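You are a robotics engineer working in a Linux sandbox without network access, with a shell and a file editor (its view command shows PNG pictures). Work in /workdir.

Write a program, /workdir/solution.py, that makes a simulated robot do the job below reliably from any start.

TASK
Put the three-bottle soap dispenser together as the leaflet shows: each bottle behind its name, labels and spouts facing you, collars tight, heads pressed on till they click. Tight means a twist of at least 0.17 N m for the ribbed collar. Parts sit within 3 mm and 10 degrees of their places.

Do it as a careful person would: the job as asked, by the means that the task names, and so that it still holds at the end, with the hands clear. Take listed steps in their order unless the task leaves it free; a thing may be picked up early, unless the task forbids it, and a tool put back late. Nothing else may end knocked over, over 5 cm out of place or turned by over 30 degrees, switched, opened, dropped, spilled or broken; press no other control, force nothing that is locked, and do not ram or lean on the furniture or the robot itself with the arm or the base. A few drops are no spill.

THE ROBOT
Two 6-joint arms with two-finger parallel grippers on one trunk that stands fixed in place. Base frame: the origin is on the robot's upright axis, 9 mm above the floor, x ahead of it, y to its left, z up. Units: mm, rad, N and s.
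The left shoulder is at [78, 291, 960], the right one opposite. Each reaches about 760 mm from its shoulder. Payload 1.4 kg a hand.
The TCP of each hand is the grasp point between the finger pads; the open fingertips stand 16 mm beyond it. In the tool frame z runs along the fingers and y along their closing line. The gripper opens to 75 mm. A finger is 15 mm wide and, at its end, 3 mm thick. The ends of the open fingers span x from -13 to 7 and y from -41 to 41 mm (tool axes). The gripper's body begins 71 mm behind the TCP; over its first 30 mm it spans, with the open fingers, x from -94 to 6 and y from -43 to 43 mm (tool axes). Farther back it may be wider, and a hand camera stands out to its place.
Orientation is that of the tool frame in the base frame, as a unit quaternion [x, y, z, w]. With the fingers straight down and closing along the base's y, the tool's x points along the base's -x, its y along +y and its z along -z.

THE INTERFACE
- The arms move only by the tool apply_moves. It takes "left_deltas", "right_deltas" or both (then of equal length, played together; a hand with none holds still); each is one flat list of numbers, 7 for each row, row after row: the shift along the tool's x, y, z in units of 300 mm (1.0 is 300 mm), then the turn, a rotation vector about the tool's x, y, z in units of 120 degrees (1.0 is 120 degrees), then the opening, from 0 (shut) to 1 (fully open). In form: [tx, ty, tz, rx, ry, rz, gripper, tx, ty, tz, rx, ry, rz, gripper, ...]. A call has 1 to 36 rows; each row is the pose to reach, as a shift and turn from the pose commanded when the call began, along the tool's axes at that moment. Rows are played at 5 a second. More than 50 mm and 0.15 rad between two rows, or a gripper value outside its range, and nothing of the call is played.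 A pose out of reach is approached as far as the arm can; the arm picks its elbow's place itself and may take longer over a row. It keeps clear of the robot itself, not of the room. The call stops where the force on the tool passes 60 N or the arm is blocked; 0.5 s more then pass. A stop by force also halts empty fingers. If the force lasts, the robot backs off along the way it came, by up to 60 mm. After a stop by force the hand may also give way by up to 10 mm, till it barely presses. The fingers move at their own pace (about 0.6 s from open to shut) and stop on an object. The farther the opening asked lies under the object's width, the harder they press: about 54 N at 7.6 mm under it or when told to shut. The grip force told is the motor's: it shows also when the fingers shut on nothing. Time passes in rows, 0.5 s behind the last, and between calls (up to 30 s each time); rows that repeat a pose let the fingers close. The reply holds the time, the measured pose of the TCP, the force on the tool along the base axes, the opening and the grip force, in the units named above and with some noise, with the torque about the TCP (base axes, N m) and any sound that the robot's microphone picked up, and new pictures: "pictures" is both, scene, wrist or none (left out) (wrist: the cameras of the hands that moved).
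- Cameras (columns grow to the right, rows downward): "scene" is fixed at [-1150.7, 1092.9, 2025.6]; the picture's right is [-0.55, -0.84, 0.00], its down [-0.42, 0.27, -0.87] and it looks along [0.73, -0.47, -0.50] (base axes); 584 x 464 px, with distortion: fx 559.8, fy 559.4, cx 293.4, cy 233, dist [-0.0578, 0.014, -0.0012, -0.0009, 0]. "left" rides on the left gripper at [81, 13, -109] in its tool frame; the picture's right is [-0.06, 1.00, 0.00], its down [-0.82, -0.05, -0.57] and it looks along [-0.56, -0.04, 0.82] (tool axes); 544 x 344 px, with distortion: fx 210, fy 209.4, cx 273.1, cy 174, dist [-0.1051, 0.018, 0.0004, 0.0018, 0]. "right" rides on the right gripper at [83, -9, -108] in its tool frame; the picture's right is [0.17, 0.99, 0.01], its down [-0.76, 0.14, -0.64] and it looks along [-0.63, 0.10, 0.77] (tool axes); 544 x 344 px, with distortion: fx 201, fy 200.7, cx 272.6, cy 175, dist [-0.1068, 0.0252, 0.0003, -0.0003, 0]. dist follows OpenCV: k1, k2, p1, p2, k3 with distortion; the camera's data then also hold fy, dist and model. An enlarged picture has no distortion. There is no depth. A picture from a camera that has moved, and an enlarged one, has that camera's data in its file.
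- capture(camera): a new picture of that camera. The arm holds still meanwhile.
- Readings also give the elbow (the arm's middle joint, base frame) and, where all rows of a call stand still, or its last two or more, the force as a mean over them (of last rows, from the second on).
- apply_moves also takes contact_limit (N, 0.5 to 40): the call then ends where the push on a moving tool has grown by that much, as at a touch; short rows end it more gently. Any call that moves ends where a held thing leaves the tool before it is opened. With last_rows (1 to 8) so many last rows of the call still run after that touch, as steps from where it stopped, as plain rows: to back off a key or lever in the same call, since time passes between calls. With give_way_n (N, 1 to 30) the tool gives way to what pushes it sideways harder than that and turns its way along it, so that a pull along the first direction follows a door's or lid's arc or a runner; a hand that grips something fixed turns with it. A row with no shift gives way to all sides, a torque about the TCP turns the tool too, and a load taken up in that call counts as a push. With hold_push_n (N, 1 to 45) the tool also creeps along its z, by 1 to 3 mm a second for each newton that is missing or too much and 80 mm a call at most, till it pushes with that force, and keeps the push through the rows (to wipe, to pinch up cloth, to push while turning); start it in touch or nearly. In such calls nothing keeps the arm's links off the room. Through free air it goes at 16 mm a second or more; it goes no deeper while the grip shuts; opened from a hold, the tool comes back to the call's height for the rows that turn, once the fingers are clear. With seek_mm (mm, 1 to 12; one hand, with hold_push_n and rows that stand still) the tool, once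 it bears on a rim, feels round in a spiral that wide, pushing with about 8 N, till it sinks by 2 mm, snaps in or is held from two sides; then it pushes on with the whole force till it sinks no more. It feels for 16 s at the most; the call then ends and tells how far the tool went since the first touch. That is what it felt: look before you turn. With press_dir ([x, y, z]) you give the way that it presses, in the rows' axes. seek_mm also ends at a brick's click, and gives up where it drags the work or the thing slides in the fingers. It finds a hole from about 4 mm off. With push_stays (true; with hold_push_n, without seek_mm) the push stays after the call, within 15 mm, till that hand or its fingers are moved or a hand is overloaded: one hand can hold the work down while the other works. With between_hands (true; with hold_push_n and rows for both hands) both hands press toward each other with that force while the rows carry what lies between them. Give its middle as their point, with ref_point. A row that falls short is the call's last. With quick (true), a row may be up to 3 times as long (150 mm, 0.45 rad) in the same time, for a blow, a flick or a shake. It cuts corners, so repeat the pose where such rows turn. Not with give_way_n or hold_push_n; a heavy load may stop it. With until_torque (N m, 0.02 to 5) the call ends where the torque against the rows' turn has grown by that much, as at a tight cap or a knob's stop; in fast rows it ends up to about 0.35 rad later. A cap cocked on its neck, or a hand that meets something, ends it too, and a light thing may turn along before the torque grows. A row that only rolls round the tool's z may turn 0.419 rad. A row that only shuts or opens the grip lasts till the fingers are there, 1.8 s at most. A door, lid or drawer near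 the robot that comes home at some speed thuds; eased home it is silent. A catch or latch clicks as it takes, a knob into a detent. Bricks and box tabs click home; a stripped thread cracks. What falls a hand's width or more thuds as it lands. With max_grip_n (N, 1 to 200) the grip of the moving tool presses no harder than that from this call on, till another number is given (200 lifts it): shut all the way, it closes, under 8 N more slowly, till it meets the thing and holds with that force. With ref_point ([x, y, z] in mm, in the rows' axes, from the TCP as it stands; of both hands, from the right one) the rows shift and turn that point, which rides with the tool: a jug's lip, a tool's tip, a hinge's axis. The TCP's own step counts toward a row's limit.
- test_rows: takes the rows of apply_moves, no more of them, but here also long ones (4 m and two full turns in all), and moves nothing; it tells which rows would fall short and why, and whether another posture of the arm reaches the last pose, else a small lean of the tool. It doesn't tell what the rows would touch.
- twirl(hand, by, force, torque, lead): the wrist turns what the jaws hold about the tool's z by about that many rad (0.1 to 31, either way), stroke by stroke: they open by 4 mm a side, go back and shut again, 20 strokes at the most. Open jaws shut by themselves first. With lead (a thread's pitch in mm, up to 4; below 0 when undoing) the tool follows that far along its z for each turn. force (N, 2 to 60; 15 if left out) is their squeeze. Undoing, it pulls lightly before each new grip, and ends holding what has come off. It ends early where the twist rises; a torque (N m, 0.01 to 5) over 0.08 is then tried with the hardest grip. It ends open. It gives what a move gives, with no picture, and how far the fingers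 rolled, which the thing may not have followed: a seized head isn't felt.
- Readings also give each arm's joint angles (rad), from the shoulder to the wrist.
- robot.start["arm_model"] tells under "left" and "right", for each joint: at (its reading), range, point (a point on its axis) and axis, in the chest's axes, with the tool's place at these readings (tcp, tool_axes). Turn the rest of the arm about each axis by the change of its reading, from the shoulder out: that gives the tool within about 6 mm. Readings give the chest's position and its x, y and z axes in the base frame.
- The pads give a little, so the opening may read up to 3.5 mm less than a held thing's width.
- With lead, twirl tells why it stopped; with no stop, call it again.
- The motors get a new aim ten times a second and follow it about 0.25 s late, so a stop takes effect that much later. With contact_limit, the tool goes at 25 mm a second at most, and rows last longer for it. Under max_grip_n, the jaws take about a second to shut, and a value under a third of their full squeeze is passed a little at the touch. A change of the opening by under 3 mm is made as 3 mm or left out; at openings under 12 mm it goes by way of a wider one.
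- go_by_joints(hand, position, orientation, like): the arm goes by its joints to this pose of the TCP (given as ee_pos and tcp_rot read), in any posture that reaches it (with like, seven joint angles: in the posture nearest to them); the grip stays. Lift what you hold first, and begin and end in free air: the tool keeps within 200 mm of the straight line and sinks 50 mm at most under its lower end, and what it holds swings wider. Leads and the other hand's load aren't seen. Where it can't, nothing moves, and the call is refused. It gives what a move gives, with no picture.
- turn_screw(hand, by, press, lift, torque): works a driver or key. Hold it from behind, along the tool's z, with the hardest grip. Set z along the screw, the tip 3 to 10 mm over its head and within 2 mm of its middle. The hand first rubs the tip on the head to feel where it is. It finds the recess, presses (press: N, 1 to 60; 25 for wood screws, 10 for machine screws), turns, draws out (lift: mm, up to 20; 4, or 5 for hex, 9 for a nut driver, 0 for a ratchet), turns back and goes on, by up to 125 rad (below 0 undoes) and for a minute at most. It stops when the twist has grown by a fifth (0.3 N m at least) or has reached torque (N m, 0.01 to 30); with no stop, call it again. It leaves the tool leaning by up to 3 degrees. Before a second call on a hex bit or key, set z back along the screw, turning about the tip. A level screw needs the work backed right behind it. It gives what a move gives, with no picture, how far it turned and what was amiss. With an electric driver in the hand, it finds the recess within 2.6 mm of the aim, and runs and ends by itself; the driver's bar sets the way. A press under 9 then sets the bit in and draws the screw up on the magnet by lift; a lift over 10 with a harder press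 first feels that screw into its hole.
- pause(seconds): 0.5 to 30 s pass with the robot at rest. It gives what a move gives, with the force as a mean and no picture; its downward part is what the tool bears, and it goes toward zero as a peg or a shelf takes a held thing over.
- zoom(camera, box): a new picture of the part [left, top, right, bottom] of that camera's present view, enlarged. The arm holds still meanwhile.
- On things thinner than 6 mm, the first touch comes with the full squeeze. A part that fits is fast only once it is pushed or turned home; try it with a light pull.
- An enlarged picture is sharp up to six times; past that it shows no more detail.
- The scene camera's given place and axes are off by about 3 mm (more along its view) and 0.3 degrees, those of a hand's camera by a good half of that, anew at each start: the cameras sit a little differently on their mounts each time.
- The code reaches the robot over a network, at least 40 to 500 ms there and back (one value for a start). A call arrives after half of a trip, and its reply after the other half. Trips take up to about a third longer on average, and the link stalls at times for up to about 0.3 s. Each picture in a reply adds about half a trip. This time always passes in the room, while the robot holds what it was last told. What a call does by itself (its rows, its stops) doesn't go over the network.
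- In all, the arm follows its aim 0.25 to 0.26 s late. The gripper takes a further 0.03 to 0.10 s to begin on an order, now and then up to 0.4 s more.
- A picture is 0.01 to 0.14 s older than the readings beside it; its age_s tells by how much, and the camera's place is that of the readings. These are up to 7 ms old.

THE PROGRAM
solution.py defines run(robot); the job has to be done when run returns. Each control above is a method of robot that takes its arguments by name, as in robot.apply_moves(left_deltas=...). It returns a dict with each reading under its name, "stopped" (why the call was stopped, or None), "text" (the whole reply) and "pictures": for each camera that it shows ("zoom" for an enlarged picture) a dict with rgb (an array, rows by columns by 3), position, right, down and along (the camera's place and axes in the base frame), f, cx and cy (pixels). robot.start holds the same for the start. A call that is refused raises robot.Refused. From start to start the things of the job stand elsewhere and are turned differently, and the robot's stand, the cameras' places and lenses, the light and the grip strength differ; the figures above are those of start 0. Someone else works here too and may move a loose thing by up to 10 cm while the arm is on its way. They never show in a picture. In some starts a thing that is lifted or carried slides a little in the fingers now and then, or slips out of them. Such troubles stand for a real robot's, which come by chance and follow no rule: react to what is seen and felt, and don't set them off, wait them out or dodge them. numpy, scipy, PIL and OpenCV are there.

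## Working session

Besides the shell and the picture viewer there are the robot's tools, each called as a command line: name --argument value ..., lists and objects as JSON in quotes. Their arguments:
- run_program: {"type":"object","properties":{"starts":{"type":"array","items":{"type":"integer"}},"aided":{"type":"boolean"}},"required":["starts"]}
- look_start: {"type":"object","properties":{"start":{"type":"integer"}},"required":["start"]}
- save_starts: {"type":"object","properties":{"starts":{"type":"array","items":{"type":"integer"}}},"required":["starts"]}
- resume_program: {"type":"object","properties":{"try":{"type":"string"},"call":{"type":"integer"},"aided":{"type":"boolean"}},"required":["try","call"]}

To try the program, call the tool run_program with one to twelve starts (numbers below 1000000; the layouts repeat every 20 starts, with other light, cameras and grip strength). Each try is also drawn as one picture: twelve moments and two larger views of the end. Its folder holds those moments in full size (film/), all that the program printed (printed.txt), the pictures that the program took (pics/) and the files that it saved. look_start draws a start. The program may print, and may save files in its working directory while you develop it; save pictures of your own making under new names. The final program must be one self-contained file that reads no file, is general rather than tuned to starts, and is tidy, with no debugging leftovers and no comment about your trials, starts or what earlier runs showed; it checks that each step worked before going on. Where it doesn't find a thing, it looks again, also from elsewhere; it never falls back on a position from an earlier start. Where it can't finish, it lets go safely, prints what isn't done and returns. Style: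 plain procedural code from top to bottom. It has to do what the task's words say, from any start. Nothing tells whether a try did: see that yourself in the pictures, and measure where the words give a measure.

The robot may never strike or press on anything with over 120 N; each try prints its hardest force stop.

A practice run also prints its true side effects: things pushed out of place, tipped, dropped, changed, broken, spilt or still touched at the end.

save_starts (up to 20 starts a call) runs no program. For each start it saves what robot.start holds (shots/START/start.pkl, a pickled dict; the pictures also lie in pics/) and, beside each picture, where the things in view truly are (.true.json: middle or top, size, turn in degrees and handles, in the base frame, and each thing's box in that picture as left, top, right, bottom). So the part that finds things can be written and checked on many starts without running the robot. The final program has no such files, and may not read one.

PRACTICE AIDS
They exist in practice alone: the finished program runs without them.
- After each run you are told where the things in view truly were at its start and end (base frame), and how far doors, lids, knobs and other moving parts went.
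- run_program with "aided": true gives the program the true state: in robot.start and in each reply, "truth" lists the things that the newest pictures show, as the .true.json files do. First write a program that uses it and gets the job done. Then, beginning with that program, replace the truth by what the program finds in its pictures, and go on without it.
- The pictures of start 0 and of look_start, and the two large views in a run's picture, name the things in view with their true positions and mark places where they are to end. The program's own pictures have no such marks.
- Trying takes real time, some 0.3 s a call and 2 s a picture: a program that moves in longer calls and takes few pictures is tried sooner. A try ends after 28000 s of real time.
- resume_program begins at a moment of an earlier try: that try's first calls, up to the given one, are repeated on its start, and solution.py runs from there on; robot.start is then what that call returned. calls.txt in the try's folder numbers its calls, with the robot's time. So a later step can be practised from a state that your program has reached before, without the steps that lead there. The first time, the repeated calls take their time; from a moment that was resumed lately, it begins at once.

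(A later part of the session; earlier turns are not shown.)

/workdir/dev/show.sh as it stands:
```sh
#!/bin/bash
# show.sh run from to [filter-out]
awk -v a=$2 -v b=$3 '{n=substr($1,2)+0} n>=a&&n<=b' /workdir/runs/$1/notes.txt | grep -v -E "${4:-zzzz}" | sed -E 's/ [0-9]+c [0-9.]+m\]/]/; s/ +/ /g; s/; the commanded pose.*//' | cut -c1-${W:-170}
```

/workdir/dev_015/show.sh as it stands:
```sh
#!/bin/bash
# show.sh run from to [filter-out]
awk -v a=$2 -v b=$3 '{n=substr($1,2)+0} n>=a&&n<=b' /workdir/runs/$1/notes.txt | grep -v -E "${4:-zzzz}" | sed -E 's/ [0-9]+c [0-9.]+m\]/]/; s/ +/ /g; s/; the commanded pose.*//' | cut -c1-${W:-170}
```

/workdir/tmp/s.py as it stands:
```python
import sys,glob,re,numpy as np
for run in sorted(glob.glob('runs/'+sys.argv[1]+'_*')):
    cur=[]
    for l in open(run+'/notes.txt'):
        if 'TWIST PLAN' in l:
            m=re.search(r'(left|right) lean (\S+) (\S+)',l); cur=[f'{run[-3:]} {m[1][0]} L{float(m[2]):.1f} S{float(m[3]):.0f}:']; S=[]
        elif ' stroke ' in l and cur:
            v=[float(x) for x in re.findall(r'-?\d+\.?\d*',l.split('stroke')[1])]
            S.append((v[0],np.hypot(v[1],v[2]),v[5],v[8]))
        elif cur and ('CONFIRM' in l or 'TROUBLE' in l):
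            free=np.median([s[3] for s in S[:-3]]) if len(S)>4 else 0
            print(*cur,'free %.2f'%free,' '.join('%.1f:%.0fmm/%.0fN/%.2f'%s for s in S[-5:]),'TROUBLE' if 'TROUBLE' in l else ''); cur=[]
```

run_program --starts '[300,307,308,309,311,312,313,314,315,316,317,318]' --aided true

```text
start 300: the program ran to its end; ended at 1188 s after 570 calls; force stops 0; side effects: none; picture: runs/016_start300/film.png
truly, at the start (base frame, mm): square shampoo bottle middle [453.0, 461.0, 795.0], turned -34.0 degrees; pump stem middle [568.0, -120.0, 807.0], turned 73.0 degrees; square conditioner bottle middle [403.0, 322.0, 795.0], turned 21.0 degrees; pump stem middle [566.0, -165.0, 807.0], turned -64.0 degrees; square body soap bottle middle [450.0, 394.0, 795.0], turned 165.0 degrees; pump stem middle [563.0, -209.0, 807.0], turned -93.0 degrees; neck plate middle [605.0, 389.0, 752.0], turned 84.0 degrees; ribbed collar middle [462.0, -94.0, 746.0], turned 135.0 degrees; pump head middle [378.0, -98.0, 748.0], turned 104.0 degrees; ribbed collar middle [436.0, -191.0, 746.0], turned 60.0 degrees; pump head middle [377.0, -155.0, 748.0], turned -132.0 degrees; ribbed collar middle [471.0, -224.0, 746.0], turned 38.0 degrees; pump head middle [355.0, -223.0, 748.0], turned -155.0 degrees; dispenser holder middle [479.0, 121.0, 799.0], turned -93.0 degrees; dispenser kit board middle [479.0, 121.0, 786.0], turned -93.0 degrees
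truly, at the end (base frame, mm): square shampoo bottle middle [502.0, 184.0, 809.0], turned -114.0 degrees; pump stem middle [503.0, 184.0, 832.0], turned 102.0 degrees; square conditioner bottle middle [477.0, 126.0, 809.0], turned -113.0 degrees; pump stem middle [476.0, 126.0, 832.0], turned -57.0 degrees; square body soap bottle middle [452.0, 68.0, 809.0], turned -115.0 degrees; pump stem middle [452.0, 68.0, 832.0], turned -87.0 degrees; neck plate middle [476.0, 127.0, 848.0], turned 67.0 degrees; ribbed collar middle [462.0, -94.0, 746.0], turned 135.0 degrees; pump head middle [378.0, -98.0, 748.0], turned 104.0 degrees; ribbed collar middle [477.0, 126.0, 863.0], turned -106.0 degrees; pump head middle [377.0, -155.0, 748.0], turned -132.0 degrees; ribbed collar middle [452.0, 68.0, 863.0], turned -130.0 degrees; pump head middle [355.0, -223.0, 748.0], turned -155.0 degrees
truly, parts that move: blue welcome box left inner wall turns from 90 (shut) to 0 (open) degrees: -0 at the start, -0 to -0 on the way, -0 at the end
Trouble with the right bottle: the bottle's label isn't in front
Trouble with the middle collar: the collar isn't seen in its place
Trouble with the middle collar: the collar isn't gripped
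Trouble with the middle collar: stopped in row 1 (left hand): the held thing left the tool; the commanded pose is now the measured one
Trouble with the middle collar: the collar isn't gripped
Trouble with the middle collar: the collar isn't gripped
Trouble with the middle collar: the collar isn't gripped
Not done: middle collar, left collar, right head, middle head, left head

start 307: the program ran to its end; ended at 827 s after 330 calls; force stops 0; side effects: none; picture: runs/016_start307/film.png
truly, at the start (base frame, mm): square shampoo bottle middle [330.0, 525.0, 806.0], turned -55.0 degrees; pump stem middle [616.0, -53.0, 818.0], turned 52.0 degrees; square conditioner bottle middle [341.0, 423.0, 806.0], turned 146.0 degrees; pump stem middle [624.0, -98.0, 818.0], turned -122.0 degrees; square body soap bottle middle [385.0, 326.0, 806.0], turned 88.0 degrees; pump stem middle [632.0, -143.0, 818.0], turned -57.0 degrees; neck plate middle [528.0, 458.0, 762.0], turned -68.0 degrees; ribbed collar middle [486.0, -59.0, 755.0], turned -133.0 degrees; pump head middle [396.0, -74.0, 758.0], turned 144.0 degrees; ribbed collar middle [497.0, -108.0, 755.0], turned 146.0 degrees; pump head middle [449.0, -135.0, 758.0], turned 125.0 degrees; ribbed collar middle [537.0, -172.0, 755.0], turned 136.0 degrees; pump head middle [449.0, -202.0, 758.0], turned -125.0 degrees; dispenser holder middle [471.0, 165.0, 809.0], turned -80.0 degrees; dispenser kit board middle [471.0, 165.0, 796.0], turned -80.0 degrees
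truly, at the end (base frame, mm): square shampoo bottle middle [459.0, 228.0, 819.0], turned -79.0 degrees; pump stem middle [471.0, 165.0, 843.0], turned 72.0 degrees; square conditioner bottle middle [470.0, 165.0, 819.0], turned -80.0 degrees; pump stem middle [481.0, 101.0, 843.0], turned -100.0 degrees; square body soap bottle middle [481.0, 101.0, 819.0], turned -81.0 degrees; pump stem middle [595.0, -148.0, 811.0], turned -66.0 degrees; neck plate middle [471.0, 164.0, 859.0], turned -80.0 degrees; ribbed collar middle [485.0, -60.0, 755.0], turned -133.0 degrees; pump head middle [396.0, -75.0, 758.0], turned 144.0 degrees; ribbed collar middle [496.0, -108.0, 755.0], turned 146.0 degrees; pump head middle [449.0, -135.0, 758.0], turned 125.0 degrees; ribbed collar middle [536.0, -172.0, 755.0], turned 136.0 degrees; pump head middle [449.0, -202.0, 758.0], turned -125.0 degrees
Trouble with the right stem: the stem doesn't go home
While freeing the hands: something holds the hand back
Trouble with the left stem: the stem isn't where it was
Trouble with the left stem: the stem isn't where it was
Trouble with the left stem: the stem isn't where it was
Trouble with the left stem: the stem isn't where it was
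Trouble with the left stem: the stem isn't where it was
Trouble with the left stem: the stem isn't where it was
Not done: left stem, right collar, middle collar, left collar, right head, middle head, left head

start 308: the program ran to its end; ended at 1807 s after 782 calls; force stops 0; side effects: none; picture: runs/016_start308/film.png
truly, at the start (base frame, mm): square shampoo bottle middle [511.0, 342.0, 802.0], turned 147.0 degrees; pump stem middle [614.0, -175.0, 815.0], turned -170.0 degrees; square conditioner bottle middle [510.0, 464.0, 802.0], turned 156.0 degrees; pump stem middle [610.0, -222.0, 815.0], turned 59.0 degrees; square body soap bottle middle [474.0, 246.0, 802.0], turned -157.0 degrees; pump stem middle [605.0, -268.0, 815.0], turned 124.0 degrees; neck plate middle [667.0, 346.0, 758.0], turned 104.0 degrees; ribbed collar middle [495.0, -122.0, 751.0], turned -28.0 degrees; pump head middle [441.0, -162.0, 754.0], turned 160.0 degrees; ribbed collar middle [504.0, -207.0, 751.0], turned 103.0 degrees; pump head middle [407.0, -220.0, 754.0], turned 132.0 degrees; ribbed collar middle [467.0, -283.0, 751.0], turned -71.0 degrees; pump head middle [392.0, -272.0, 754.0], turned 28.0 degrees
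truly, at the end (base frame, mm): square shampoo bottle middle [538.0, 144.0, 816.0], turned -96.0 degrees; pump stem middle [538.0, 145.0, 840.0], turned -147.0 degrees; square conditioner bottle middle [532.0, 79.0, 816.0], turned -96.0 degrees; pump stem middle [531.0, 79.0, 840.0], turned 94.0 degrees; square body soap bottle middle [525.0, 13.0, 816.0], turned -97.0 degrees; pump stem middle [525.0, 13.0, 840.0], turned 152.0 degrees; neck plate middle [532.0, 78.0, 857.0], turned 84.0 degrees; ribbed collar middle [538.0, 144.0, 872.0], turned 122.0 degrees; pump head middle [528.0, 146.0, 907.0], turned -96.0 degrees; ribbed collar middle [532.0, 79.0, 872.0], turned -76.0 degrees; pump head middle [521.0, 80.0, 907.0], turned -95.0 degrees; ribbed collar middle [525.0, 13.0, 872.0], turned 138.0 degrees; pump head middle [515.0, 14.0, 907.0], turned -95.0 degrees
Trouble with the middle bottle: the bottle's label isn't in front
The dispenser is put together.

start 309: the program ran to its end; ended at 1459 s after 622 calls; force stops 0; side effects: none; picture: runs/016_start309/film.png
truly, at the start (base frame, mm): square shampoo bottle middle [136.0, 578.0, 814.0], turned 1.0 degrees; pump stem middle [565.0, 225.0, 826.0], turned 23.0 degrees; square conditioner bottle middle [85.0, 665.0, 814.0], turned -29.0 degrees; pump stem middle [589.0, 185.0, 826.0], turned -54.0 degrees; square body soap bottle middle [186.0, 511.0, 814.0], turned -31.0 degrees; pump stem middle [613.0, 145.0, 826.0], turned -84.0 degrees; neck plate middle [296.0, 676.0, 769.0], turned -78.0 degrees; ribbed collar middle [459.0, 198.0, 762.0], turned -41.0 degrees; pump head middle [358.0, 146.0, 764.0], turned -175.0 degrees; ribbed collar middle [497.0, 142.0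, 762.0], turned -171.0 degrees; pump head middle [398.0, 85.0, 764.0], turned -39.0 degrees; ribbed collar middle [502.0, 40.0, 762.0], turned 98.0 degrees; pump head middle [445.0, -16.0, 764.0], turned 91.0 degrees; dispenser holder middle [345.0, 379.0, 817.0], turned -59.0 degrees; dispenser kit board middle [345.0, 379.0, 804.0], turned -59.0 degrees
truly, at the end (base frame, mm): square shampoo bottle middle [311.0, 437.0, 827.0], turned -60.0 degrees; pump stem middle [311.0, 436.0, 851.0], turned 19.0 degrees; square conditioner bottle middle [345.0, 380.0, 827.0], turned -59.0 degrees; pump stem middle [344.0, 379.0, 851.0], turned -65.0 degrees; square body soap bottle middle [379.0, 323.0, 827.0], turned -60.0 degrees; pump stem middle [379.0, 323.0, 851.0], turned -113.0 degrees; neck plate middle [345.0, 380.0, 868.0], turned 121.0 degrees; ribbed collar middle [311.0, 437.0, 884.0], turned -137.0 degrees; pump head middle [302.0, 431.0, 918.0], turned -59.0 degrees; ribbed collar middle [345.0, 380.0, 884.0], turned 26.0 degrees; pump head middle [336.0, 374.0, 918.0], turned -59.0 degrees; ribbed collar middle [379.0, 323.0, 884.0], turned -86.0 degrees; pump head middle [370.0, 317.0, 918.0], turned -59.0 degrees; dispenser holder middle [345.0, 380.0, 817.0], turned -59.0 degrees; dispenser kit board middle [345.0, 379.0, 804.0], turned -59.0 degrees
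The dispenser is put together.

start 311: the program ran to its end; ended at 1464 s after 666 calls; force stops 0; side effects: none; picture: runs/016_start311/film.png
truly, at the start (base frame, mm): square shampoo bottle middle [494.0, 433.0, 801.0], turned 65.0 degrees; pump stem middle [554.0, -204.0, 814.0], turned -136.0 degrees; square conditioner bottle middle [458.0, 338.0, 801.0], turned -132.0 degrees; pump stem middle [546.0, -250.0, 814.0], turned -48.0 degrees; square body soap bottle middle [439.0, 256.0, 801.0], turned -141.0 degrees; pump stem middle [538.0, -296.0, 814.0], turned 83.0 degrees; neck plate middle [651.0, 308.0, 757.0], turned -105.0 degrees; ribbed collar middle [439.0, -174.0, 750.0], turned -91.0 degrees; pump head middle [374.0, -156.0, 753.0], turned -162.0 degrees; ribbed collar middle [420.0, -225.0, 750.0], turned -107.0 degrees; pump head middle [330.0, -234.0, 753.0], turned 79.0 degrees; ribbed collar middle [394.0, -307.0, 750.0], turned -169.0 degrees; pump head middle [309.0, -309.0, 753.0], turned 61.0 degrees; dispenser holder middle [491.0, 53.0, 805.0], turned -100.0 degrees; dispenser kit board middle [491.0, 53.0, 792.0], turned -100.0 degrees
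truly, at the end (base frame, mm): square shampoo bottle middle [502.0, 118.0, 815.0], turned -100.0 degrees; pump stem middle [503.0, 118.0, 839.0], turned -117.0 degrees; square conditioner bottle middle [491.0, 53.0, 815.0], turned -101.0 degrees; pump stem middle [491.0, 53.0, 839.0], turned -4.0 degrees; square body soap bottle middle [480.0, -12.0, 815.0], turned -101.0 degrees; pump stem middle [480.0, -11.0, 839.0], turned 110.0 degrees; neck plate middle [491.0, 53.0, 855.0], turned -100.0 degrees; ribbed collar middle [502.0, 118.0, 871.0], turned -87.0 degrees; pump head middle [493.0, 120.0, 905.0], turned -100.0 degrees; ribbed collar middle [491.0, 53.0, 871.0], turned -43.0 degrees; pump head middle [481.0, 55.0, 905.0], turned -100.0 degrees; ribbed collar middle [480.0, -12.0, 871.0], turned -96.0 degrees; pump head middle [470.0, -10.0, 905.0], turned -98.0 degrees
The dispenser is put together.

start 312: the program ran to its end; ended at 1613 s after 729 calls; force stops 0; side effects: none; picture: runs/016_start312/film.png
truly, at the start (base frame, mm): square shampoo bottle middle [442.0, 409.0, 798.0], turned -2.0 degrees; pump stem middle [576.0, -177.0, 810.0], turned 13.0 degrees; square conditioner bottle middle [438.0, 274.0, 798.0], turned -53.0 degrees; pump stem middle [576.0, -222.0, 810.0], turned -127.0 degrees; square body soap bottle middle [431.0, 346.0, 798.0], turned -8.0 degrees; pump stem middle [575.0, -267.0, 810.0], turned 167.0 degrees; neck plate middle [590.0, 333.0, 755.0], turned 103.0 degrees; ribbed collar middle [457.0, -164.0, 748.0], turned -35.0 degrees; pump head middle [380.0, -167.0, 750.0], turned -60.0 degrees; ribbed collar middle [472.0, -222.0, 748.0], turned 2.0 degrees; pump head middle [363.0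, -237.0, 750.0], turned 1.0 degrees; ribbed collar middle [445.0, -282.0, 748.0], turned -32.0 degrees; pump head middle [387.0, -293.0, 750.0], turned -81.0 degrees; dispenser holder middle [474.0, 63.0, 802.0], turned -91.0 degrees; dispenser kit board middle [474.0, 63.0, 789.0], turned -91.0 degrees
truly, at the end (base frame, mm): square shampoo bottle middle [475.0, 127.0, 811.0], turned -92.0 degrees; pump stem middle [474.0, 127.0, 835.0], turned 52.0 degrees; square conditioner bottle middle [474.0, 63.0, 811.0], turned -90.0 degrees; pump stem middle [473.0, 64.0, 835.0], turned -90.0 degrees; square body soap bottle middle [474.0, -1.0, 811.0], turned -91.0 degrees; pump stem middle [474.0, -1.0, 835.0], turned -151.0 degrees; neck plate middle [474.0, 63.0, 851.0], turned 89.0 degrees; ribbed collar middle [475.0, 127.0, 867.0], turned 140.0 degrees; pump head middle [464.0, 127.0, 900.0], turned -90.0 degrees; ribbed collar middle [474.0, 63.0, 867.0], turned 175.0 degrees; pump head middle [463.0, 64.0, 900.0], turned -91.0 degrees; ribbed collar middle [474.0, -1.0, 867.0], turned 158.0 degrees; pump head middle [464.0, -1.0, 900.0], turned -91.0 degrees
The dispenser is put together.

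start 313: the program ran to its end; ended at 1275 s after 654 calls; force stops 0; side effects: none; picture: runs/016_start313/film.png
truly, at the start (base frame, mm): square shampoo bottle middle [378.0, 392.0, 803.0], turned 71.0 degrees; pump stem middle [631.0, -4.0, 816.0], turned -72.0 degrees; square conditioner bottle middle [362.0, 497.0, 803.0], turned -161.0 degrees; pump stem middle [639.0, -51.0, 816.0], turned -151.0 degrees; square body soap bottle middle [389.0, 590.0, 803.0], turned -132.0 degrees; pump stem middle [646.0, -98.0, 816.0], turned 46.0 degrees; neck plate middle [553.0, 525.0, 757.0], turned 89.0 degrees; ribbed collar middle [509.0, 21.0, 751.0], turned -41.0 degrees; pump head middle [415.0, -24.0, 753.0], turned -118.0 degrees; ribbed collar middle [532.0, -90.0, 751.0], turned 95.0 degrees; pump head middle [441.0, -74.0, 753.0], turned 52.0 degrees; ribbed collar middle [510.0, -133.0, 751.0], turned -162.0 degrees; pump head middle [444.0, -138.0, 753.0], turned 21.0 degrees; dispenser holder middle [485.0, 227.0, 807.0], turned -81.0 degrees; dispenser kit board middle [485.0, 227.0, 793.0], turned -81.0 degrees
truly, at the end (base frame, mm): square shampoo bottle middle [475.0, 294.0, 817.0], turned -83.0 degrees; pump stem middle [474.0, 294.0, 842.0], turned -19.0 degrees; square conditioner bottle middle [485.0, 228.0, 817.0], turned -82.0 degrees; pump stem middle [484.0, 228.0, 842.0], turned -47.0 degrees; square body soap bottle middle [495.0, 161.0, 817.0], turned -81.0 degrees; pump stem middle [494.0, 161.0, 842.0], turned 65.0 degrees; neck plate middle [485.0, 228.0, 859.0], turned -81.0 degrees; ribbed collar middle [475.0, 294.0, 875.0], turned -128.0 degrees; pump head middle [464.0, 293.0, 910.0], turned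 -81.0 degrees; ribbed collar middle [485.0, 228.0, 875.0], turned 9.0 degrees; pump head middle [473.0, 226.0, 910.0], turned -81.0 degrees; ribbed collar middle [495.0, 161.0, 875.0], turned 142.0 degrees; pump head middle [484.0, 160.0, 910.0], turned -81.0 degrees; dispenser holder middle [485.0, 227.0, 807.0], turned -81.0 degrees; dispenser kit board middle [485.0, 227.0, 793.0], turned -81.0 degrees
The dispenser is put together.

start 314: the program ran to its end; ended at 1747 s after 765 calls; force stops 0; side effects: none; picture: runs/016_start314/film.png
truly, at the start (base frame, mm): square shampoo bottle middle [452.0, 312.0, 805.0], turned 78.0 degrees; pump stem middle [633.0, -206.0, 817.0], turned -142.0 degrees; square conditioner bottle middle [447.0, 236.0, 805.0], turned -99.0 degrees; pump stem middle [635.0, -251.0, 817.0], turned -139.0 degrees; square body soap bottle middle [453.0, 386.0, 805.0], turned 176.0 degrees; pump stem middle [637.0, -297.0, 817.0], turned 142.0 degrees; neck plate middle [613.0, 305.0, 761.0], turned 100.0 degrees; ribbed collar middle [525.0, -174.0, 754.0], turned -5.0 degrees; pump head middle [446.0, -189.0, 757.0], turned -138.0 degrees; ribbed collar middle [525.0, -279.0, 754.0], turned -170.0 degrees; pump head middle [442.0, -272.0, 757.0], turned 162.0 degrees; ribbed collar middle [505.0, -340.0, 754.0], turned -164.0 degrees; pump head middle [428.0, -357.0, 757.0], turned 26.0 degrees; dispenser holder middle [518.0, 29.0, 809.0], turned -87.0 degrees; dispenser kit board middle [518.0, 29.0, 795.0], turned -87.0 degrees
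truly, at the end (base frame, mm): square shampoo bottle middle [515.0, 94.0, 818.0], turned -88.0 degrees; pump stem middle [514.0, 94.0, 842.0], turned -127.0 degrees; square conditioner bottle middle [518.0, 29.0, 818.0], turned -89.0 degrees; pump stem middle [517.0, 29.0, 842.0], turned -118.0 degrees; square body soap bottle middle [521.0, -35.0, 818.0], turned -88.0 degrees; pump stem middle [520.0, -35.0, 842.0], turned -178.0 degrees; neck plate middle [518.0, 29.0, 858.0], turned 92.0 degrees; ribbed collar middle [515.0, 94.0, 873.0], turned -162.0 degrees; pump head middle [504.0, 93.0, 907.0], turned -87.0 degrees; ribbed collar middle [518.0, 29.0, 873.0], turned 42.0 degrees; pump head middle [508.0, 29.0, 907.0], turned -87.0 degrees; ribbed collar middle [521.0, -35.0, 873.0], turned 59.0 degrees; pump head middle [510.0, -36.0, 907.0], turned -86.0 degrees
While pressing: stopped in row 6 (right hand): the arm was blocked; the commanded pose is now the measured one
The dispenser is put together.

start 315: the program ran to its end; ended at 1503 s after 702 calls; force stops 0; side effects: none; picture: runs/016_start315/film.png
truly, at the start (base frame, mm): square shampoo bottle middle [483.0, 256.0, 800.0], turned 135.0 degrees; pump stem middle [559.0, -180.0, 812.0], turned -83.0 degrees; square conditioner bottle middle [535.0, 350.0, 800.0], turned -49.0 degrees; pump stem middle [548.0, -223.0, 812.0], turned 20.0 degrees; square body soap bottle middle [544.0, 445.0, 800.0], turned -57.0 degrees; pump stem middle [538.0, -267.0, 812.0], turned 98.0 degrees; neck plate middle [678.0, 309.0, 757.0], turned 66.0 degrees; ribbed collar middle [426.0, -127.0, 751.0], turned -33.0 degrees; pump head middle [361.0, -97.0, 753.0], turned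 53.0 degrees; ribbed collar middle [414.0, -202.0, 751.0], turned 16.0 degrees; pump head middle [351.0, -202.0, 753.0], turned 178.0 degrees; ribbed collar middle [413.0, -253.0, 751.0], turned -161.0 degrees; pump head middle [310.0, -275.0, 753.0], turned 163.0 degrees; dispenser holder middle [514.0, 73.0, 804.0], turned -104.0 degrees; dispenser kit board middle [514.0, 73.0, 791.0], turned -104.0 degrees
truly, at the end (base frame, mm): square shampoo bottle middle [529.0, 135.0, 814.0], turned -104.0 degrees; pump stem middle [528.0, 135.0, 837.0], turned -72.0 degrees; square conditioner bottle middle [514.0, 73.0, 814.0], turned -105.0 degrees; pump stem middle [515.0, 73.0, 837.0], turned 35.0 degrees; square body soap bottle middle [499.0, 11.0, 814.0], turned -104.0 degrees; pump stem middle [498.0, 11.0, 837.0], turned 135.0 degrees; neck plate middle [514.0, 73.0, 853.0], turned 76.0 degrees; ribbed collar middle [529.0, 135.0, 868.0], turned -159.0 degrees; pump head middle [519.0, 138.0, 901.0], turned -104.0 degrees; ribbed collar middle [514.0, 73.0, 868.0], turned -179.0 degrees; pump head middle [505.0, 76.0, 901.0], turned -104.0 degrees; ribbed collar middle [499.0, 11.0, 868.0], turned 14.0 degrees; pump head middle [489.0, 13.0, 901.0], turned -103.0 degrees
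The dispenser is put together.

start 316: the program ran to its end; ended at 1500 s after 746 calls; force stops 0; side effects: none; picture: runs/016_start316/film.png
truly, at the start (base frame, mm): square shampoo bottle middle [440.0, 211.0, 796.0], turned -173.0 degrees; pump stem middle [606.0, -237.0, 808.0], turned 55.0 degrees; square conditioner bottle middle [447.0, 369.0, 796.0], turned 155.0 degrees; pump stem middle [605.0, -282.0, 808.0], turned 126.0 degrees; square body soap bottle middle [438.0, 276.0, 796.0], turned -167.0 degrees; pump stem middle [604.0, -327.0, 808.0], turned -70.0 degrees; neck plate middle [627.0, 276.0, 753.0], turned 75.0 degrees; ribbed collar middle [502.0, -202.0, 746.0], turned 29.0 degrees; pump head middle [389.0, -182.0, 748.0], turned 154.0 degrees; ribbed collar middle [485.0, -251.0, 746.0], turned -95.0 degrees; pump head middle [408.0, -264.0, 748.0], turned -67.0 degrees; ribbed collar middle [479.0, -379.0, 746.0], turned -4.0 degrees; pump head middle [379.0, -375.0, 748.0], turned 104.0 degrees
truly, at the end (base frame, mm): square shampoo bottle middle [509.0, 69.0, 809.0], turned -91.0 degrees; pump stem middle [510.0, 69.0, 833.0], turned 91.0 degrees; square conditioner bottle middle [508.0, 4.0, 809.0], turned -93.0 degrees; pump stem middle [508.0, 4.0, 833.0], turned 177.0 degrees; square body soap bottle middle [506.0, -60.0, 809.0], turned -93.0 degrees; pump stem middle [506.0, -61.0, 833.0], turned -48.0 degrees; neck plate middle [507.0, 5.0, 849.0], turned 88.0 degrees; ribbed collar middle [509.0, 69.0, 864.0], turned -178.0 degrees; pump head middle [500.0, 69.0, 898.0], turned -90.0 degrees; ribbed collar middle [508.0, 4.0, 864.0], turned 57.0 degrees; pump head middle [498.0, 5.0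, 898.0], turned -91.0 degrees; ribbed collar middle [506.0, -60.0, 864.0], turned 158.0 degrees; pump head middle [496.0, -61.0, 898.0], turned -91.0 degrees
The dispenser is put together.

start 317: the program ran to its end; ended at 1421 s after 600 calls; force stops 0; side effects: none; picture: runs/016_start317/film.png
truly, at the start (base frame, mm): square shampoo bottle middle [64.0, 589.0, 800.0], turned -166.0 degrees; pump stem middle [559.0, 311.0, 813.0], turned 129.0 degrees; square conditioner bottle middle [127.0, 519.0, 800.0], turned -68.0 degrees; pump stem middle [590.0, 276.0, 813.0], turned -117.0 degrees; square body soap bottle middle [37.0, 666.0, 800.0], turned -166.0 degrees; pump stem middle [622.0, 240.0, 813.0], turned -72.0 degrees; neck plate middle [204.0, 710.0, 755.0], turned 132.0 degrees; ribbed collar middle [447.0, 246.0, 748.0], turned 134.0 degrees; pump head middle [397.0, 180.0, 750.0], turned -141.0 degrees; ribbed collar middle [487.0, 198.0, 748.0], turned 56.0 degrees; pump head middle [437.0, 153.0, 750.0], turned 179.0 degrees; ribbed collar middle [575.0, 142.0, 748.0], turned 42.0 degrees; pump head middle [489.0, 65.0, 750.0], turned 132.0 degrees; dispenser holder middle [311.0, 425.0, 804.0], turned -48.0 degrees; dispenser kit board middle [311.0, 425.0, 790.0], turned -48.0 degrees
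truly, at the end (base frame, mm): square shampoo bottle middle [266.0, 476.0, 814.0], turned -49.0 degrees; pump stem middle [267.0, 477.0, 839.0], turned -154.0 degrees; square conditioner bottle middle [311.0, 426.0, 814.0], turned -49.0 degrees; pump stem middle [311.0, 426.0, 839.0], turned -23.0 degrees; square body soap bottle middle [356.0, 375.0, 814.0], turned -50.0 degrees; pump stem middle [356.0, 376.0, 839.0], turned 11.0 degrees; neck plate middle [311.0, 426.0, 856.0], turned -48.0 degrees; ribbed collar middle [266.0, 476.0, 872.0], turned -118.0 degrees; pump head middle [259.0, 470.0, 907.0], turned -49.0 degrees; ribbed collar middle [311.0, 426.0, 872.0], turned 156.0 degrees; pump head middle [303.0, 420.0, 907.0], turned -49.0 degrees; ribbed collar middle [356.0, 375.0, 872.0], turned 132.0 degrees; pump head middle [349.0, 369.0, 907.0], turned -49.0 degrees; dispenser holder middle [311.0, 426.0, 804.0], turned -48.0 degrees; dispenser kit board middle [311.0, 425.0, 790.0], turned -48.0 degrees; dispenser leaflet middle [543.0, 662.0, 865.0], turned -45.0 degrees
The dispenser is put together.

start 318: the program ran to its end; ended at 1627 s after 791 calls; force stops 0; side effects: none; picture: runs/016_start318/film.png
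truly, at the start (base frame, mm): square shampoo bottle middle [437.0, 189.0, 806.0], turned -80.0 degrees; pump stem middle [556.0, -246.0, 818.0], turned 120.0 degrees; square conditioner bottle middle [490.0, 374.0, 806.0], turned 153.0 degrees; pump stem middle [550.0, -291.0, 818.0], turned -161.0 degrees; square body soap bottle middle [444.0, 304.0, 806.0], turned -31.0 degrees; pump stem middle [544.0, -337.0, 818.0], turned -77.0 degrees; neck plate middle [629.0, 271.0, 761.0], turned -114.0 degrees; ribbed collar middle [422.0, -187.0, 755.0], turned -168.0 degrees; pump head middle [369.0, -202.0, 757.0], turned -124.0 degrees; ribbed collar middle [412.0, -277.0, 755.0], turned 38.0 degrees; pump head middle [358.0, -256.0, 757.0], turned 25.0 degrees; ribbed collar middle [408.0, -371.0, 755.0], turned 97.0 degrees; pump head middle [346.0, -353.0, 757.0], turned -11.0 degrees; dispenser holder middle [483.0, 8.0, 809.0], turned -97.0 degrees; dispenser kit board middle [483.0, 8.0, 796.0], turned -97.0 degrees
truly, at the end (base frame, mm): square shampoo bottle middle [492.0, 72.0, 819.0], turned -98.0 degrees; pump stem middle [492.0, 73.0, 843.0], turned 159.0 degrees; square conditioner bottle middle [483.0, 8.0, 819.0], turned -98.0 degrees; pump stem middle [483.0, 8.0, 843.0], turned -134.0 degrees; square body soap bottle middle [474.0, -57.0, 819.0], turned -98.0 degrees; pump stem middle [474.0, -58.0, 843.0], turned -35.0 degrees; neck plate middle [483.0, 8.0, 859.0], turned -98.0 degrees; ribbed collar middle [492.0, 72.0, 875.0], turned 152.0 degrees; pump head middle [482.0, 74.0, 909.0], turned -97.0 degrees; ribbed collar middle [483.0, 8.0, 875.0], turned -2.0 degrees; pump head middle [473.0, 9.0, 909.0], turned -98.0 degrees; ribbed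 collar middle [474.0, -57.0, 875.0], turned -4.0 degrees; pump head middle [464.0, -56.0, 909.0], turned -98.0 degrees
Trouble with the right collar: the collar isn't where it was
The dispenser is put together.
```

```bash
cd /workdir && grep "CHECKPOINT\|TROUBLE" runs/016_start300/notes.txt | cut -c1-100 | sed -n 8,16p; n=$(grep "TWIST PLAN" runs/016_start300/notes.txt | head -1 | sed -E 's/\[([0-9]+).*/\1/'); W=150 dev/show.sh 016_start300 $((n+20)) $((n+150)) 'hover|miss|again|down|lifted|closed'
```

```text
[231 415s 56c 10.6m] CHECKPOINT STEP middle stem
[263 468s 59c 11.6m] CHECKPOINT STEP left stem
[294 520s 61c 12.7m] CHECKPOINT STEP right collar
[396 768s 71c 19.1m] CHECKPOINT STEP middle collar
[522 1069s 90c 26.7m] TROUBLE the collar isn't seen in its place
[522 1069s 90c 26.7m] CHECKPOINT STEP middle collar
[528 1093s 92c 27.2m] TROUBLE the collar isn't gripped
[531 1097s 93c 27.4m] CHECKPOINT STEP middle collar
[537 1112s 95c 27.8m] TROUBLE stopped in row 1 (left hand): the held thing left the tool; the comman
[346 658s] stroke 0.00 [ 3.68 -0.07 -0.45] 30.8 16.5 [-0.01, -0.01, 0.03] [-2.3 0.4 1. ]
[350 667s] collar [ 67.18 -0.03 130.24] expected [ 67.65 0.11 130.71] quality 0.87
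[350 667s] true ribbed collar [ 67.19 -0.74 130.37 -118. ] tilt 0 ERR [-0.1 0.82 -0.13] 
[352 676s] stroke 0.00 [3.93 0.65 0.93] 30.7 15.9 [-0.05, -0.07, 0.08] [-9.4 2.6 0. ]
[357 691s] stroke 2.09 [ 0.27 1.68 -1.38] 31.2 16.0 [0.11, 0.05, 0.11] [ 7.6 -5.8 1.8]
[358 693s] stroke 1.40 [ 1.21 1.47 -2.07] 31.2 16.0 [-0.05, -0.11, 0.16] [-6.9 2.3 0.1]
[359 696s] stroke 0.70 [ 2.38 1.76 -2.22] 31.2 16.2 [-0.01, -0.14, 0.11] [-6.3 1.3 0. ]
[360 697s] stroke 0.00 [ 2.88 0.19 -2.69] 31.2 15.7 [-0.05, -0.14, 0.08] [-9.4 2.9 -0.8]
[364 706s] collar [ 67.97 -0. 127.97] expected [ 67.33 0.02 127.73] quality 0.78
[364 706s] true ribbed collar [ 67.14 0.32 127.19 -79. ] tilt 0 ERR [ 0.68 -0.3 0.78] 
[366 712s] stroke 2.09 [-0.06 1.96 -0.47] 30.9 15.4 [0.09, 0.05, 0.08] [ 5.5 -5.1 2. ]
[367 713s] stroke 1.40 [ 1.51 1.93 -0.49] 30.8 15.8 [0.02, -0.05, 0.08] [ 2.3 -3.1 2.4]
[368 715s] stroke 0.70 [ 2.62 1.82 -1.3 ] 30.8 16.7 [-0.06, -0.14, 0.11] [-9.6 2.8 0. ]
[369 717s] stroke 0.00 [ 3.09 -0.42 -1.68] 30.8 16.1 [-0.09, -0.11, 0.09] [-9.1 2.2 0.6]
[374 732s] stroke 2.09 [-0.27 0.98 -1.33] 30.5 16.4 [0.2, 0.03, 0.06] [ 1.1 -1.7 1.6]
[375 734s] stroke 1.40 [ 1.22 1.73 -1.31] 30.5 15.5 [0.09, -0.1, 0.08] [ 2.9 -2.6 2.2]
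[376 736s] stroke 0.70 [ 1.93 1.46 -2.08] 30.5 15.8 [0.03, -0.2, 0.11] [-9.5 4.1 0.3]
[377 738s] stroke 0.00 [ 1.34 1.06 -2.32] 31.2 19.8 [-0.08, 0.01, 0.33] [ 5.8 -2.8 1.7]
[381 745s] collar [ 67.9 -0.41 125.53] expected [ 67.76 0. 125.7 ] quality 0.80
[381 745s] true ribbed collar [ 68.21 0.38 125.07 -17. ] tilt 0 ERR [-0.38 -0.62 0.45] 
[384 752s] stroke 1.10 [-0.2 -3.84 -0.75] 31.4 20.3 [0.01, -0.07, 0.53] [-1.4 0.3 1.6]
[389 765s] stroke 1.10 [-2. -3.61 -1.09] 31.4 20.2 [0.04, -0.16, 0.54] [-8.9 3.4 0.7]
[396 768s] CONFIRM collar [ 0.56 -0.08 -0.35 -1.46 -0.64 -0. ] quality 0.76
[396 768s] true ribbed collar [ 68.21 0.38 125.07 -17. ] tilt 0 ERR [ 0.12 -0.53 0.28] 
[396 768s] CHECKPOINT STEP middle collar
[396 768s] PLAN collar left cost 3.06 lean 0.7 True [335.22 -26.7 0.05 -0. 0.01 0. ] [ 0. 0. 136.3 0. 0. 30. ]
[411 798s] grip [ 1.63 -0.1 0.95 0.17 -0.26 0.02] cam [ 0.08 0.12 -0.38 -0.22 0.07 -0.08] [[36, 44], [110, 118], [1, 1], [33, 42]] True 32.5
[411 798s] true ribbed collar [ 3.19 0.17 181.47 -177. ] tilt 0 ERR [0.47 0.52 1.27] 
[411 798s] stem [ -1.18 0.79 161.02] quality 0.78
[411 798s] true pump stem [-1.12 1.01 31.31 52. ] tilt 0 ERR [-0.08 0.21 -0.29] 
[423 818s] CONFIRM collar [ 0.88 -0.91 -0.57 -1.03 -0.62 -0. ] quality 0.78
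[423 818s] true ribbed collar [ 0. 0. 135.7 -178. ] tilt 0 ERR [-0.38 0.02 0.03] 
[423 818s] TWIST PLAN 4.452805965328558 left lean 0.09999999999999945 200.0
[427 829s] collar [ -1.23 -0.13 135.45] expected [ -1.18 0.79 136.3 ] quality 0.75
[427 829s] true ribbed collar [ 0. 0. 135.73 -178. ] tilt 0 ERR [-1.32 -0.15 -0.28] 
[430 842s] stroke 0.00 [ 3.3 -2.68 1.35] 30.7 16.1 [-0.07, 0.03, 0.08] [ 2.2 -1.5 3. ]
[435 862s] stroke 0.00 [ 3.42 -1.38 1.6 ] 30.9 16.2 [-0.07, -0.05, 0.07] [ 3.9 -2.2 2.6]
[440 872s] collar [ -1.24 0.43 131.62] expected [ -1.21 0.18 132.4 ] quality 0.70
[440 872s] true ribbed collar [ 0. 0. 132.55 142. ] tilt 0 ERR [-1.36 0.28 -0.93] 
[443 885s] stroke 0.00 [ 1.37 -2. 0.21] 31.2 16.6 [0.02, -0.02, 0.06] [-5.1 3.3 0.2]
[448 904s] stroke 0.00 [ 3.03 -3.2 1.47] 30.5 16.0 [-0.03, 0.03, 0.08] [-2.8 0.1 0.9]
[453 915s] collar [ -1.42 -0.03 128.05] expected [ -1.23 0.35 128.54] quality 0.72
[453 915s] true ribbed collar [ 0. 0. 128.3 103. ] tilt 0 ERR [-1.54 0.03 -0.25] 
[456 922s] stroke 2.62 [ 1.78 1.24 -0.83] 30.9 16.1 [0.11, 0.1, 0.13] [-2.5 1.1 2.4]
[457 925s] stroke 1.75 [ 3.23 1.36 -0.67] 30.9 15.9 [0.0, -0.07, 0.08] [-9.6 3.3 0.7]
[458 927s] stroke 0.87 [3.7 0.71 0.07] 30.9 15.9 [0.02, -0.08, 0.05] [ 4. -2.3 1.7]
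[459 930s] stroke 0.00 [ 2.93 -0.54 0.22] 30.9 16.4 [-0.08, -0.08, 0.12] [-0.5 -1.3 2. ]
[465 948s] stroke 2.62 [ 2.4 1.58 -2.44] 31.1 15.8 [-0.06, -0.08, 0.08] [-11.3 5.1 0.3]
[466 951s] stroke 1.75 [ 4.45 1.5 -2.44] 31.1 16.3 [-0.06, -0.09, 0.04] [-11.6 5. -0.8]
[467 953s] stroke 0.87 [ 4.97 -0.36 -1.72] 31.1 16.7 [-0.04, 0.0, 0.1] [ 1.4 -0.7 1.2]
[468 957s] stroke 0.00 [ 2.11 -1.93 -1.8 ] 31.1 16.3 [-0.06, 0.0, 0.06] [ 0.1 -0.7 1.5]
[473 967s] collar [ -1.21 -0.36 125.38] expected [ -1.36 0.1 125.7 ] quality 0.71
[473 967s] true ribbed collar [ -1.06 -0.06 125.11 64. ] tilt 0 ERR [-0.37 -0.29 0.27] 
```

```bash
cd /workdir && W=150 dev/show.sh 016_start300 474 530 'hover|miss|again|down|lifted|closed'; python3 tmp/s.py 016 | sed -E 's/ -?[0-9.]+:/ /g' | cut -c1-110
```

```text
[476 975s] stroke 2.62 [ 2.32 0.23 -0.24] 30.4 16.3 [0.17, 0.05, 0.21] [-1.1 0.4 1.8]
[477 978s] stroke 1.75 [ 3.51 1.22 -0.25] 30.8 18.7 [0.04, -0.03, 0.48] [-7.6 2.2 -0.1]
[482 989s] stroke 1.45 [ 4.59 0.87 -1.76] 30.7 15.5 [0.03, -0.07, 0.14] [0.5 0.3 0.8]
[486 994s] collar [ -0.7 -0.24 126.62] expected [ -1.26 -0.21 125.7 ] quality 0.68
[486 994s] true ribbed collar [ 0. 0. 125.12 5. ] tilt 0 ERR [-0.69 -0.26 1.5 ] 
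[489 1001s] stroke 1.45 [ 3.63 0.49 -0.75] 30.7 24.3 [0.03, -0.09, 0.25] [ 5.6 -3.8 2.4]
[494 1016s] stroke 2.62 [-1.4 5.36 -0.49] 30.9 30.1 [0.01, 0.1, 0.25] [-6.7 3.1 0.2]
[498 1021s] collar [ -0.14 -0.59 125.76] expected [ -0.88 -0.23 125.7 ] quality 0.70
[498 1021s] true ribbed collar [ 0. 0. 125.12 6. ] tilt 0 ERR [-0.44 -0.54 0.63] 
[501 1028s] stroke 2.62 [-0. 2.77 0.39] 30.8 45.6 [0.1, 0.24, 0.78] [ 0.4 -0.5 3. ]
[505 1036s] stroke 1.45 [-0.85 -0.98 -1.07] 30.0 54.0 [0.05, -0.04, 1.04] [ 2.8 -1.7 1.2]
[510 1040s] UNPLACED left [263 578] False
[510 1040s] UNPLACED left [257 583] True
[512 1040s] UNPLACED right [203 427] False
[512 1040s] UNPLACED right [201 426] True
[515 1056s] inspect left [ -0.39 -0.47 141.7 ] [ -33.08 -233.81 329.48] True
[516 1056s] CONFIRM collar [-0.18 0.12 0.88 0.27 0.12 0. ] quality 0.08
[516 1056s] true ribbed collar [ -5.21 -2.41 125.13 -15. ] tilt 0 ERR [4.66 2.02 1.45] 
[518 1061s] UNPLACED left [257 527] False
[518 1061s] inspect left [ -0.39 -0.47 141.7 ] [ 97.77 -254.91 275.97] True
[519 1061s] CONFIRM collar [-0.81 0.18 -1.09 -0.2 0.4 0. ] quality 0.12
[519 1061s] true ribbed collar [ -5.21 -2.41 125.13 -15. ] tilt 0 ERR [ 4.06 2.14 -0.52] 
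[521 1069s] inspect left [ -0.39 -0.47 141.7 ] [-153.17 -198.24 305.52] True
[522 1069s] CONFIRM collar [-0.98 0.49 -1.6 -0.86 0.25 0. ] quality 0.13
[522 1069s] true ribbed collar [ -5.21 -2.41 125.13 -15. ] tilt 0 ERR [ 3.87 2.55 -1.03] 
[522 1069s] TROUBLE the collar isn't seen in its place
[522 1069s] CHECKPOINT STEP middle collar
[522 1069s] TWIST PLAN 4.61281426148321 left lean 0.09999999999999945 200.0
[526 1084s] UNPLACED left [135 360] False
[526 1084s] UNPLACED left [136 324] True
[526 1084s] collar [ -1.24 0.11 123.51] expected [ -1.37 0.02 124.1 ] quality 0.21
[526 1084s] true ribbed collar [ -5.21 -2.41 125.13 -15. ] tilt 0 ERR [ 3.94 2.6 -1.62] 
[528 1093s] TROUBLE the collar isn't gripped
300 l L0.4 S160: free 0.08 2mm/16N/0.08 2mm/16N/0.11 2mm/20N/0.33 4mm/20N/0.53 4mm/20N/0.54 
300 l L0.1 S200: free 0.08 5mm/16N/0.14 4mm/24N/0.25 6mm/30N/0.25 3mm/46N/0.78 1mm/54N/1.04 
300 l L0.1 S200: free 0.00  TROUBLE
300 l L0.1 S200: free 0.00  TROUBLE
300 l L0.1 S200: free 0.00  TROUBLE
300 l L0.1 S200: free 0.00  TROUBLE
300 l L0.1 S200: free 0.00  TROUBLE
308 r L0.9 S120: free 0.10 2mm/17N/0.11 2mm/17N/0.11 2mm/15N/0.30 4mm/18N/0.61 3mm/21N/0.82 
308 l L0.6 S120: free 0.12 0mm/17N/0.10 1mm/17N/0.12 1mm/16N/0.06 1mm/16N/0.46 6mm/19N/0.59 
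308 l L0.6 S130: free 0.11 0mm/16N/0.13 0mm/16N/0.15 1mm/16N/0.18 2mm/20N/0.54 1mm/18N/0.65 
309 l L0.1 S200: free 0.09 1mm/16N/0.10 0mm/16N/0.12 1mm/16N/0.35 0mm/17N/0.49 1mm/18N/0.46 
309 l L0.1 S190: free 0.10 1mm/17N/0.12 1mm/17N/0.19 1mm/18N/0.23 2mm/17N/0.50 3mm/19N/0.43 
309 l L0.1 S190: free 0.10 1mm/17N/0.18 2mm/17N/0.50 4mm/20N/0.39 1mm/25N/0.39 1mm/32N/0.53 
311 r L0.6 S130: free 0.12 4mm/18N/0.11 4mm/18N/0.10 2mm/16N/0.09 3mm/18N/0.52 4mm/21N/0.84 
311 l L0.6 S140: free 0.10 0mm/17N/0.08 1mm/17N/0.10 2mm/17N/0.11 2mm/19N/0.64 2mm/20N/0.78 
311 l L0.4 S150: free 0.10 2mm/16N/0.09 2mm/16N/0.11 1mm/17N/0.24 1mm/18N/0.64 6mm/18N/0.50 
312 r L0.7 S130: free 0.07 2mm/16N/0.08 1mm/15N/0.12 2mm/18N/0.41 3mm/16N/0.38 3mm/24N/0.62 
312 l L0.6 S140: free 0.07 2mm/16N/0.36 4mm/22N/0.31 3mm/16N/0.22 4mm/27N/0.40 3mm/28N/0.44 
312 l L0.4 S160: free 0.08 0mm/16N/0.09 1mm/16N/0.15 3mm/20N/0.38 4mm/19N/0.45 2mm/20N/0.53 
313 l L0.1 S210: free 0.11 2mm/20N/0.09 2mm/20N/0.13 2mm/18N/0.24 1mm/17N/0.47 2mm/21N/0.46 
313 l L0.1 S190: free 0.12 2mm/19N/0.09 1mm/20N/0.25 1mm/15N/0.19 0mm/20N/0.42 1mm/21N/0.41 
313 l L0.1 S200: free 0.11 1mm/20N/0.34 1mm/20N/0.22 2mm/27N/0.23 1mm/30N/0.48 1mm/40N/0.47 
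314 r L0.8 S120: free 0.11 1mm/17N/0.21 3mm/17N/0.24 13mm/16N/0.19 7mm/17N/0.48 4mm/18N/0.51 
314 l L0.7 S130: free 0.10 2mm/18N/0.11 1mm/16N/0.09 1mm/16N/0.25 5mm/17N/0.54 2mm/20N/0.85 
314 l L0.6 S140: free 0.10 2mm/16N/0.10 2mm/17N/0.11 2mm/17N/0.22 6mm/16N/0.60 1mm/20N/0.90 
315 r L0.8 S120: free 0.12 1mm/19N/0.09 1mm/20N/0.05 2mm/20N/0.22 3mm/20N/0.75 1mm/20N/0.74 
315 l L0.6 S130: free 0.11 2mm/20N/0.11 3mm/20N/0.14 1mm/20N/0.13 3mm/18N/0.71 2mm/20N/0.62 
315 l L0.7 S130: free 0.12 3mm/19N/0.14 3mm/19N/0.04 2mm/20N/0.15 4mm/18N/0.96 5mm/21N/0.74 
316 r L0.6 S140: free 0.12 3mm/17N/0.14 2mm/17N/0.11 2mm/17N/0.20 2mm/20N/0.63 1mm/20N/0.76 
316 r L0.7 S110: free 0.13 2mm/17N/0.14 2mm/17N/0.17 0mm/17N/0.34 3mm/20N/0.72 2mm/19N/0.64 
316 l L0.6 S130: free 0.12 1mm/16N/0.12 2mm/16N/0.12 2mm/16N/0.18 1mm/21N/0.72 0mm/17N/0.54 
317 l L0.1 S210: free 0.09 2mm/21N/0.28 1mm/21N/0.45 1mm/18N/0.20 2mm/24N/0.26 2mm/30N/0.61 
317 l L0.1 S190: free 0.09 2mm/20N/0.06 1mm/20N/0.11 4mm/20N/0.23 2mm/19N/0.45 3mm/21N/0.40 
317 l L0.1 S200: free 0.10 1mm/19N/0.12 3mm/19N/0.40 3mm/20N/0.31 3mm/28N/0.37 8mm/31N/0.45 
318 r L0.5 S140: free 0.12 2mm/55N/0.32 1mm/56N/0.35 1mm/54N/0.39 1mm/55N/0.46 1mm/55N/0.48 
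318 r L0.7 S130: free 0.11 6mm/20N/0.37 2mm/19N/0.36 1mm/26N/0.37 3mm/33N/0.53 1mm/44N/0.46 
318 l L0.6 S140: free 0.12 1mm/17N/0.31 3mm/20N/0.25 1mm/17N/0.42 2mm/16N/0.37 4mm/25N/0.45 
```

```bash
cd /workdir && n=$(grep "TWIST PLAN" runs/016_start318/notes.txt | head -1 | sed -E 's/\[([0-9]+).*/\1/'); W=130 dev/show.sh 016_start318 $((n)) $((n+125)) 'hover|miss|again|down|lifted|closed|expected' | sed -E 's/\[[^]]*\]$//' | awk '/CHECKPOINT/{exit} {print}'
```

```text
[309 549s] CONFIRM collar [ 0.74 -1.45 -0.9 -1.02 0.37 -0. ] quality 0.77
[309 549s] true ribbed collar [ 68.24 -1.05 134.48 -138. ] tilt 0 ERR [0.1 0.75 0.91] 
[309 549s] TWIST PLAN 5.59017426481462 right lean 0.5000000000000001 140.0
[313 559s] true ribbed collar [ 68.23 -1.05 134.47 -138. ] tilt 0 ERR [-0.2 0.76 1.3 ] 
[316 571s] stroke 0.00 [1.11 0.44 2.16] 31.6 16.7 [0.02, -0.08, 0.07] 
[321 589s] stroke 0.00 [-0.4 -1.34 -3.83] 32.2 15.9 [0.12, -0.06, 0.12] 
[325 597s] true ribbed collar [ 68.1 -0.02 132.39 -58. ] tilt 0 ERR [ 0.1 -0.01 0.81] 
[328 608s] stroke 0.00 [ 0.09 -0.81 3.09] 31.4 16.4 [-0.02, 0.03, 0.06] 
[332 623s] stroke 0.00 [-0.35 -1.38 -1.44] 31.9 17.0 [0.07, -0.09, 0.1] 
[336 631s] true ribbed collar [ 68.1 -0.02 130.31 23. ] tilt 0 ERR [ 0.01 -0.11 0.67] 
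[339 642s] stroke 0.00 [ 0.74 -0.46 3.8 ] 31.9 15.9 [0.01, -0.01, 0.07] 
[343 654s] stroke 1.63 [-0.43 0.2 1.71] 31.1 15.8 [-0.08, -0.02, 0.08] 
[344 656s] stroke 0.81 [0.16 0.51 0.71] 31.1 15.8 [0.0, -0.11, 0.08] 
[345 658s] stroke 0.00 [1.79 1.33 1.27] 31.1 16.1 [-0.04, 0.04, 0.06] 
[349 667s] true ribbed collar [ 68.1 -0.02 128.23 104. ] tilt 0 ERR [0.91 0.1 0.9 ] 
[351 672s] stroke 1.63 [-0.39 -0.73 -0.78] 31.9 16.7 [-0.11, 0.08, 0.12] 
[352 674s] stroke 0.81 [ 0.39 0.01 -1.35] 31.9 16.0 [0.05, -0.1, 0.13] 
[353 676s] stroke 0.00 [-0.41 0.11 -1.76] 31.9 16.3 [0.05, -0.09, 0.09] 
[357 688s] stroke 1.63 [-0.11 -1.54 -0.97] 31.9 15.8 [-0.03, 0.04, 0.13] 
[358 690s] stroke 0.81 [ 0.19 -1.15 -1.75] 31.9 16.1 [0.03, -0.14, 0.07] 
[359 692s] stroke 0.00 [-0.81 -1.31 -2.11] 31.9 16.2 [0.05, -0.08, 0.07] 
[363 700s] true ribbed collar [ 68.1 -0.02 126.14 -177. ] tilt 0 ERR [0.82 0.08 0.49] 
[366 708s] stroke 1.63 [-1.09 -1.11 -1.59] 31.4 17.0 [-0.04, 0.0, 0.09] 
[367 710s] stroke 0.81 [-0.46 -1.06 -2.4 ] 31.4 17.1 [0.09, -0.12, 0.3] 
[368 712s] stroke 0.00 [-0.19 0.75 -2.44] 32.2 21.5 [0.19, -0.08, 0.37] 
[372 723s] stroke 0.92 [ 1.36 -1.25 -2.46] 31.6 18.5 [0.01, -0.07, 0.23] 
[376 728s] true ribbed collar [ 68.09 -0.02 125.09 92. ] tilt 0 ERR [ 0.75 -0.7 0.55] 
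[379 735s] stroke 0.92 [ 2.28 -2.48 -1.06] 31.6 25.5 [0.09, -0.07, 0.26] 
[383 746s] stroke 1.63 [-8.37 4.81 -0.22] 30.5 29.5 [-0.03, 0.06, 0.27] 
[387 751s] true ribbed collar [ 68.09 -0.02 125.09 92. ] tilt 0 ERR [1.59 0.33 1.3 ] 
[390 759s] stroke 1.63 [-2.58 -0.07 0.72] 31.4 45.3 [-0.02, 0.11, 0.68] 
[395 769s] stroke 0.92 [ 0.43 -0.15 0.35] 31.1 54.5 [0.02, -0.1, 0.33] 
[399 774s] true ribbed collar [ 68.09 -0.02 125.07 92. ] tilt 0 ERR [ 1.09 -0.91 0.8 ] 
[402 781s] stroke 0.92 [0.45 0.02 0.02] 31.1 54.2 [0.01, -0.11, 0.36] 
[406 790s] stroke 0.92 [ 1.03 -1.23 -1.55] 31.4 55.4 [-0.01, -0.05, 0.32] 
[410 795s] true ribbed collar [ 68.08 -0.02 125.06 92. ] tilt 0 ERR [ 1.66 -1.22 0.99] 
[413 802s] stroke 0.92 [-0.09 0.91 0.48] 31.1 56.5 [-0.03, -0.06, 0.35] 
[417 810s] stroke 0.92 [-0.02 0.62 0.56] 31.1 54.2 [0.03, 0.01, 0.39] 
[421 816s] true ribbed collar [ 68.2 -1.05 125.06 92. ] tilt 0 ERR [ 1.63 -0.5 1.03] 
[424 822s] stroke 0.92 [ 0.45 0.27 -0.66] 31.1 55.0 [0.02, -0.13, 0.46] 
[429 834s] stroke 0.92 [-0.62 -0.57 -0.39] 31.1 55.0 [0.11, -0.06, 0.48] 
```

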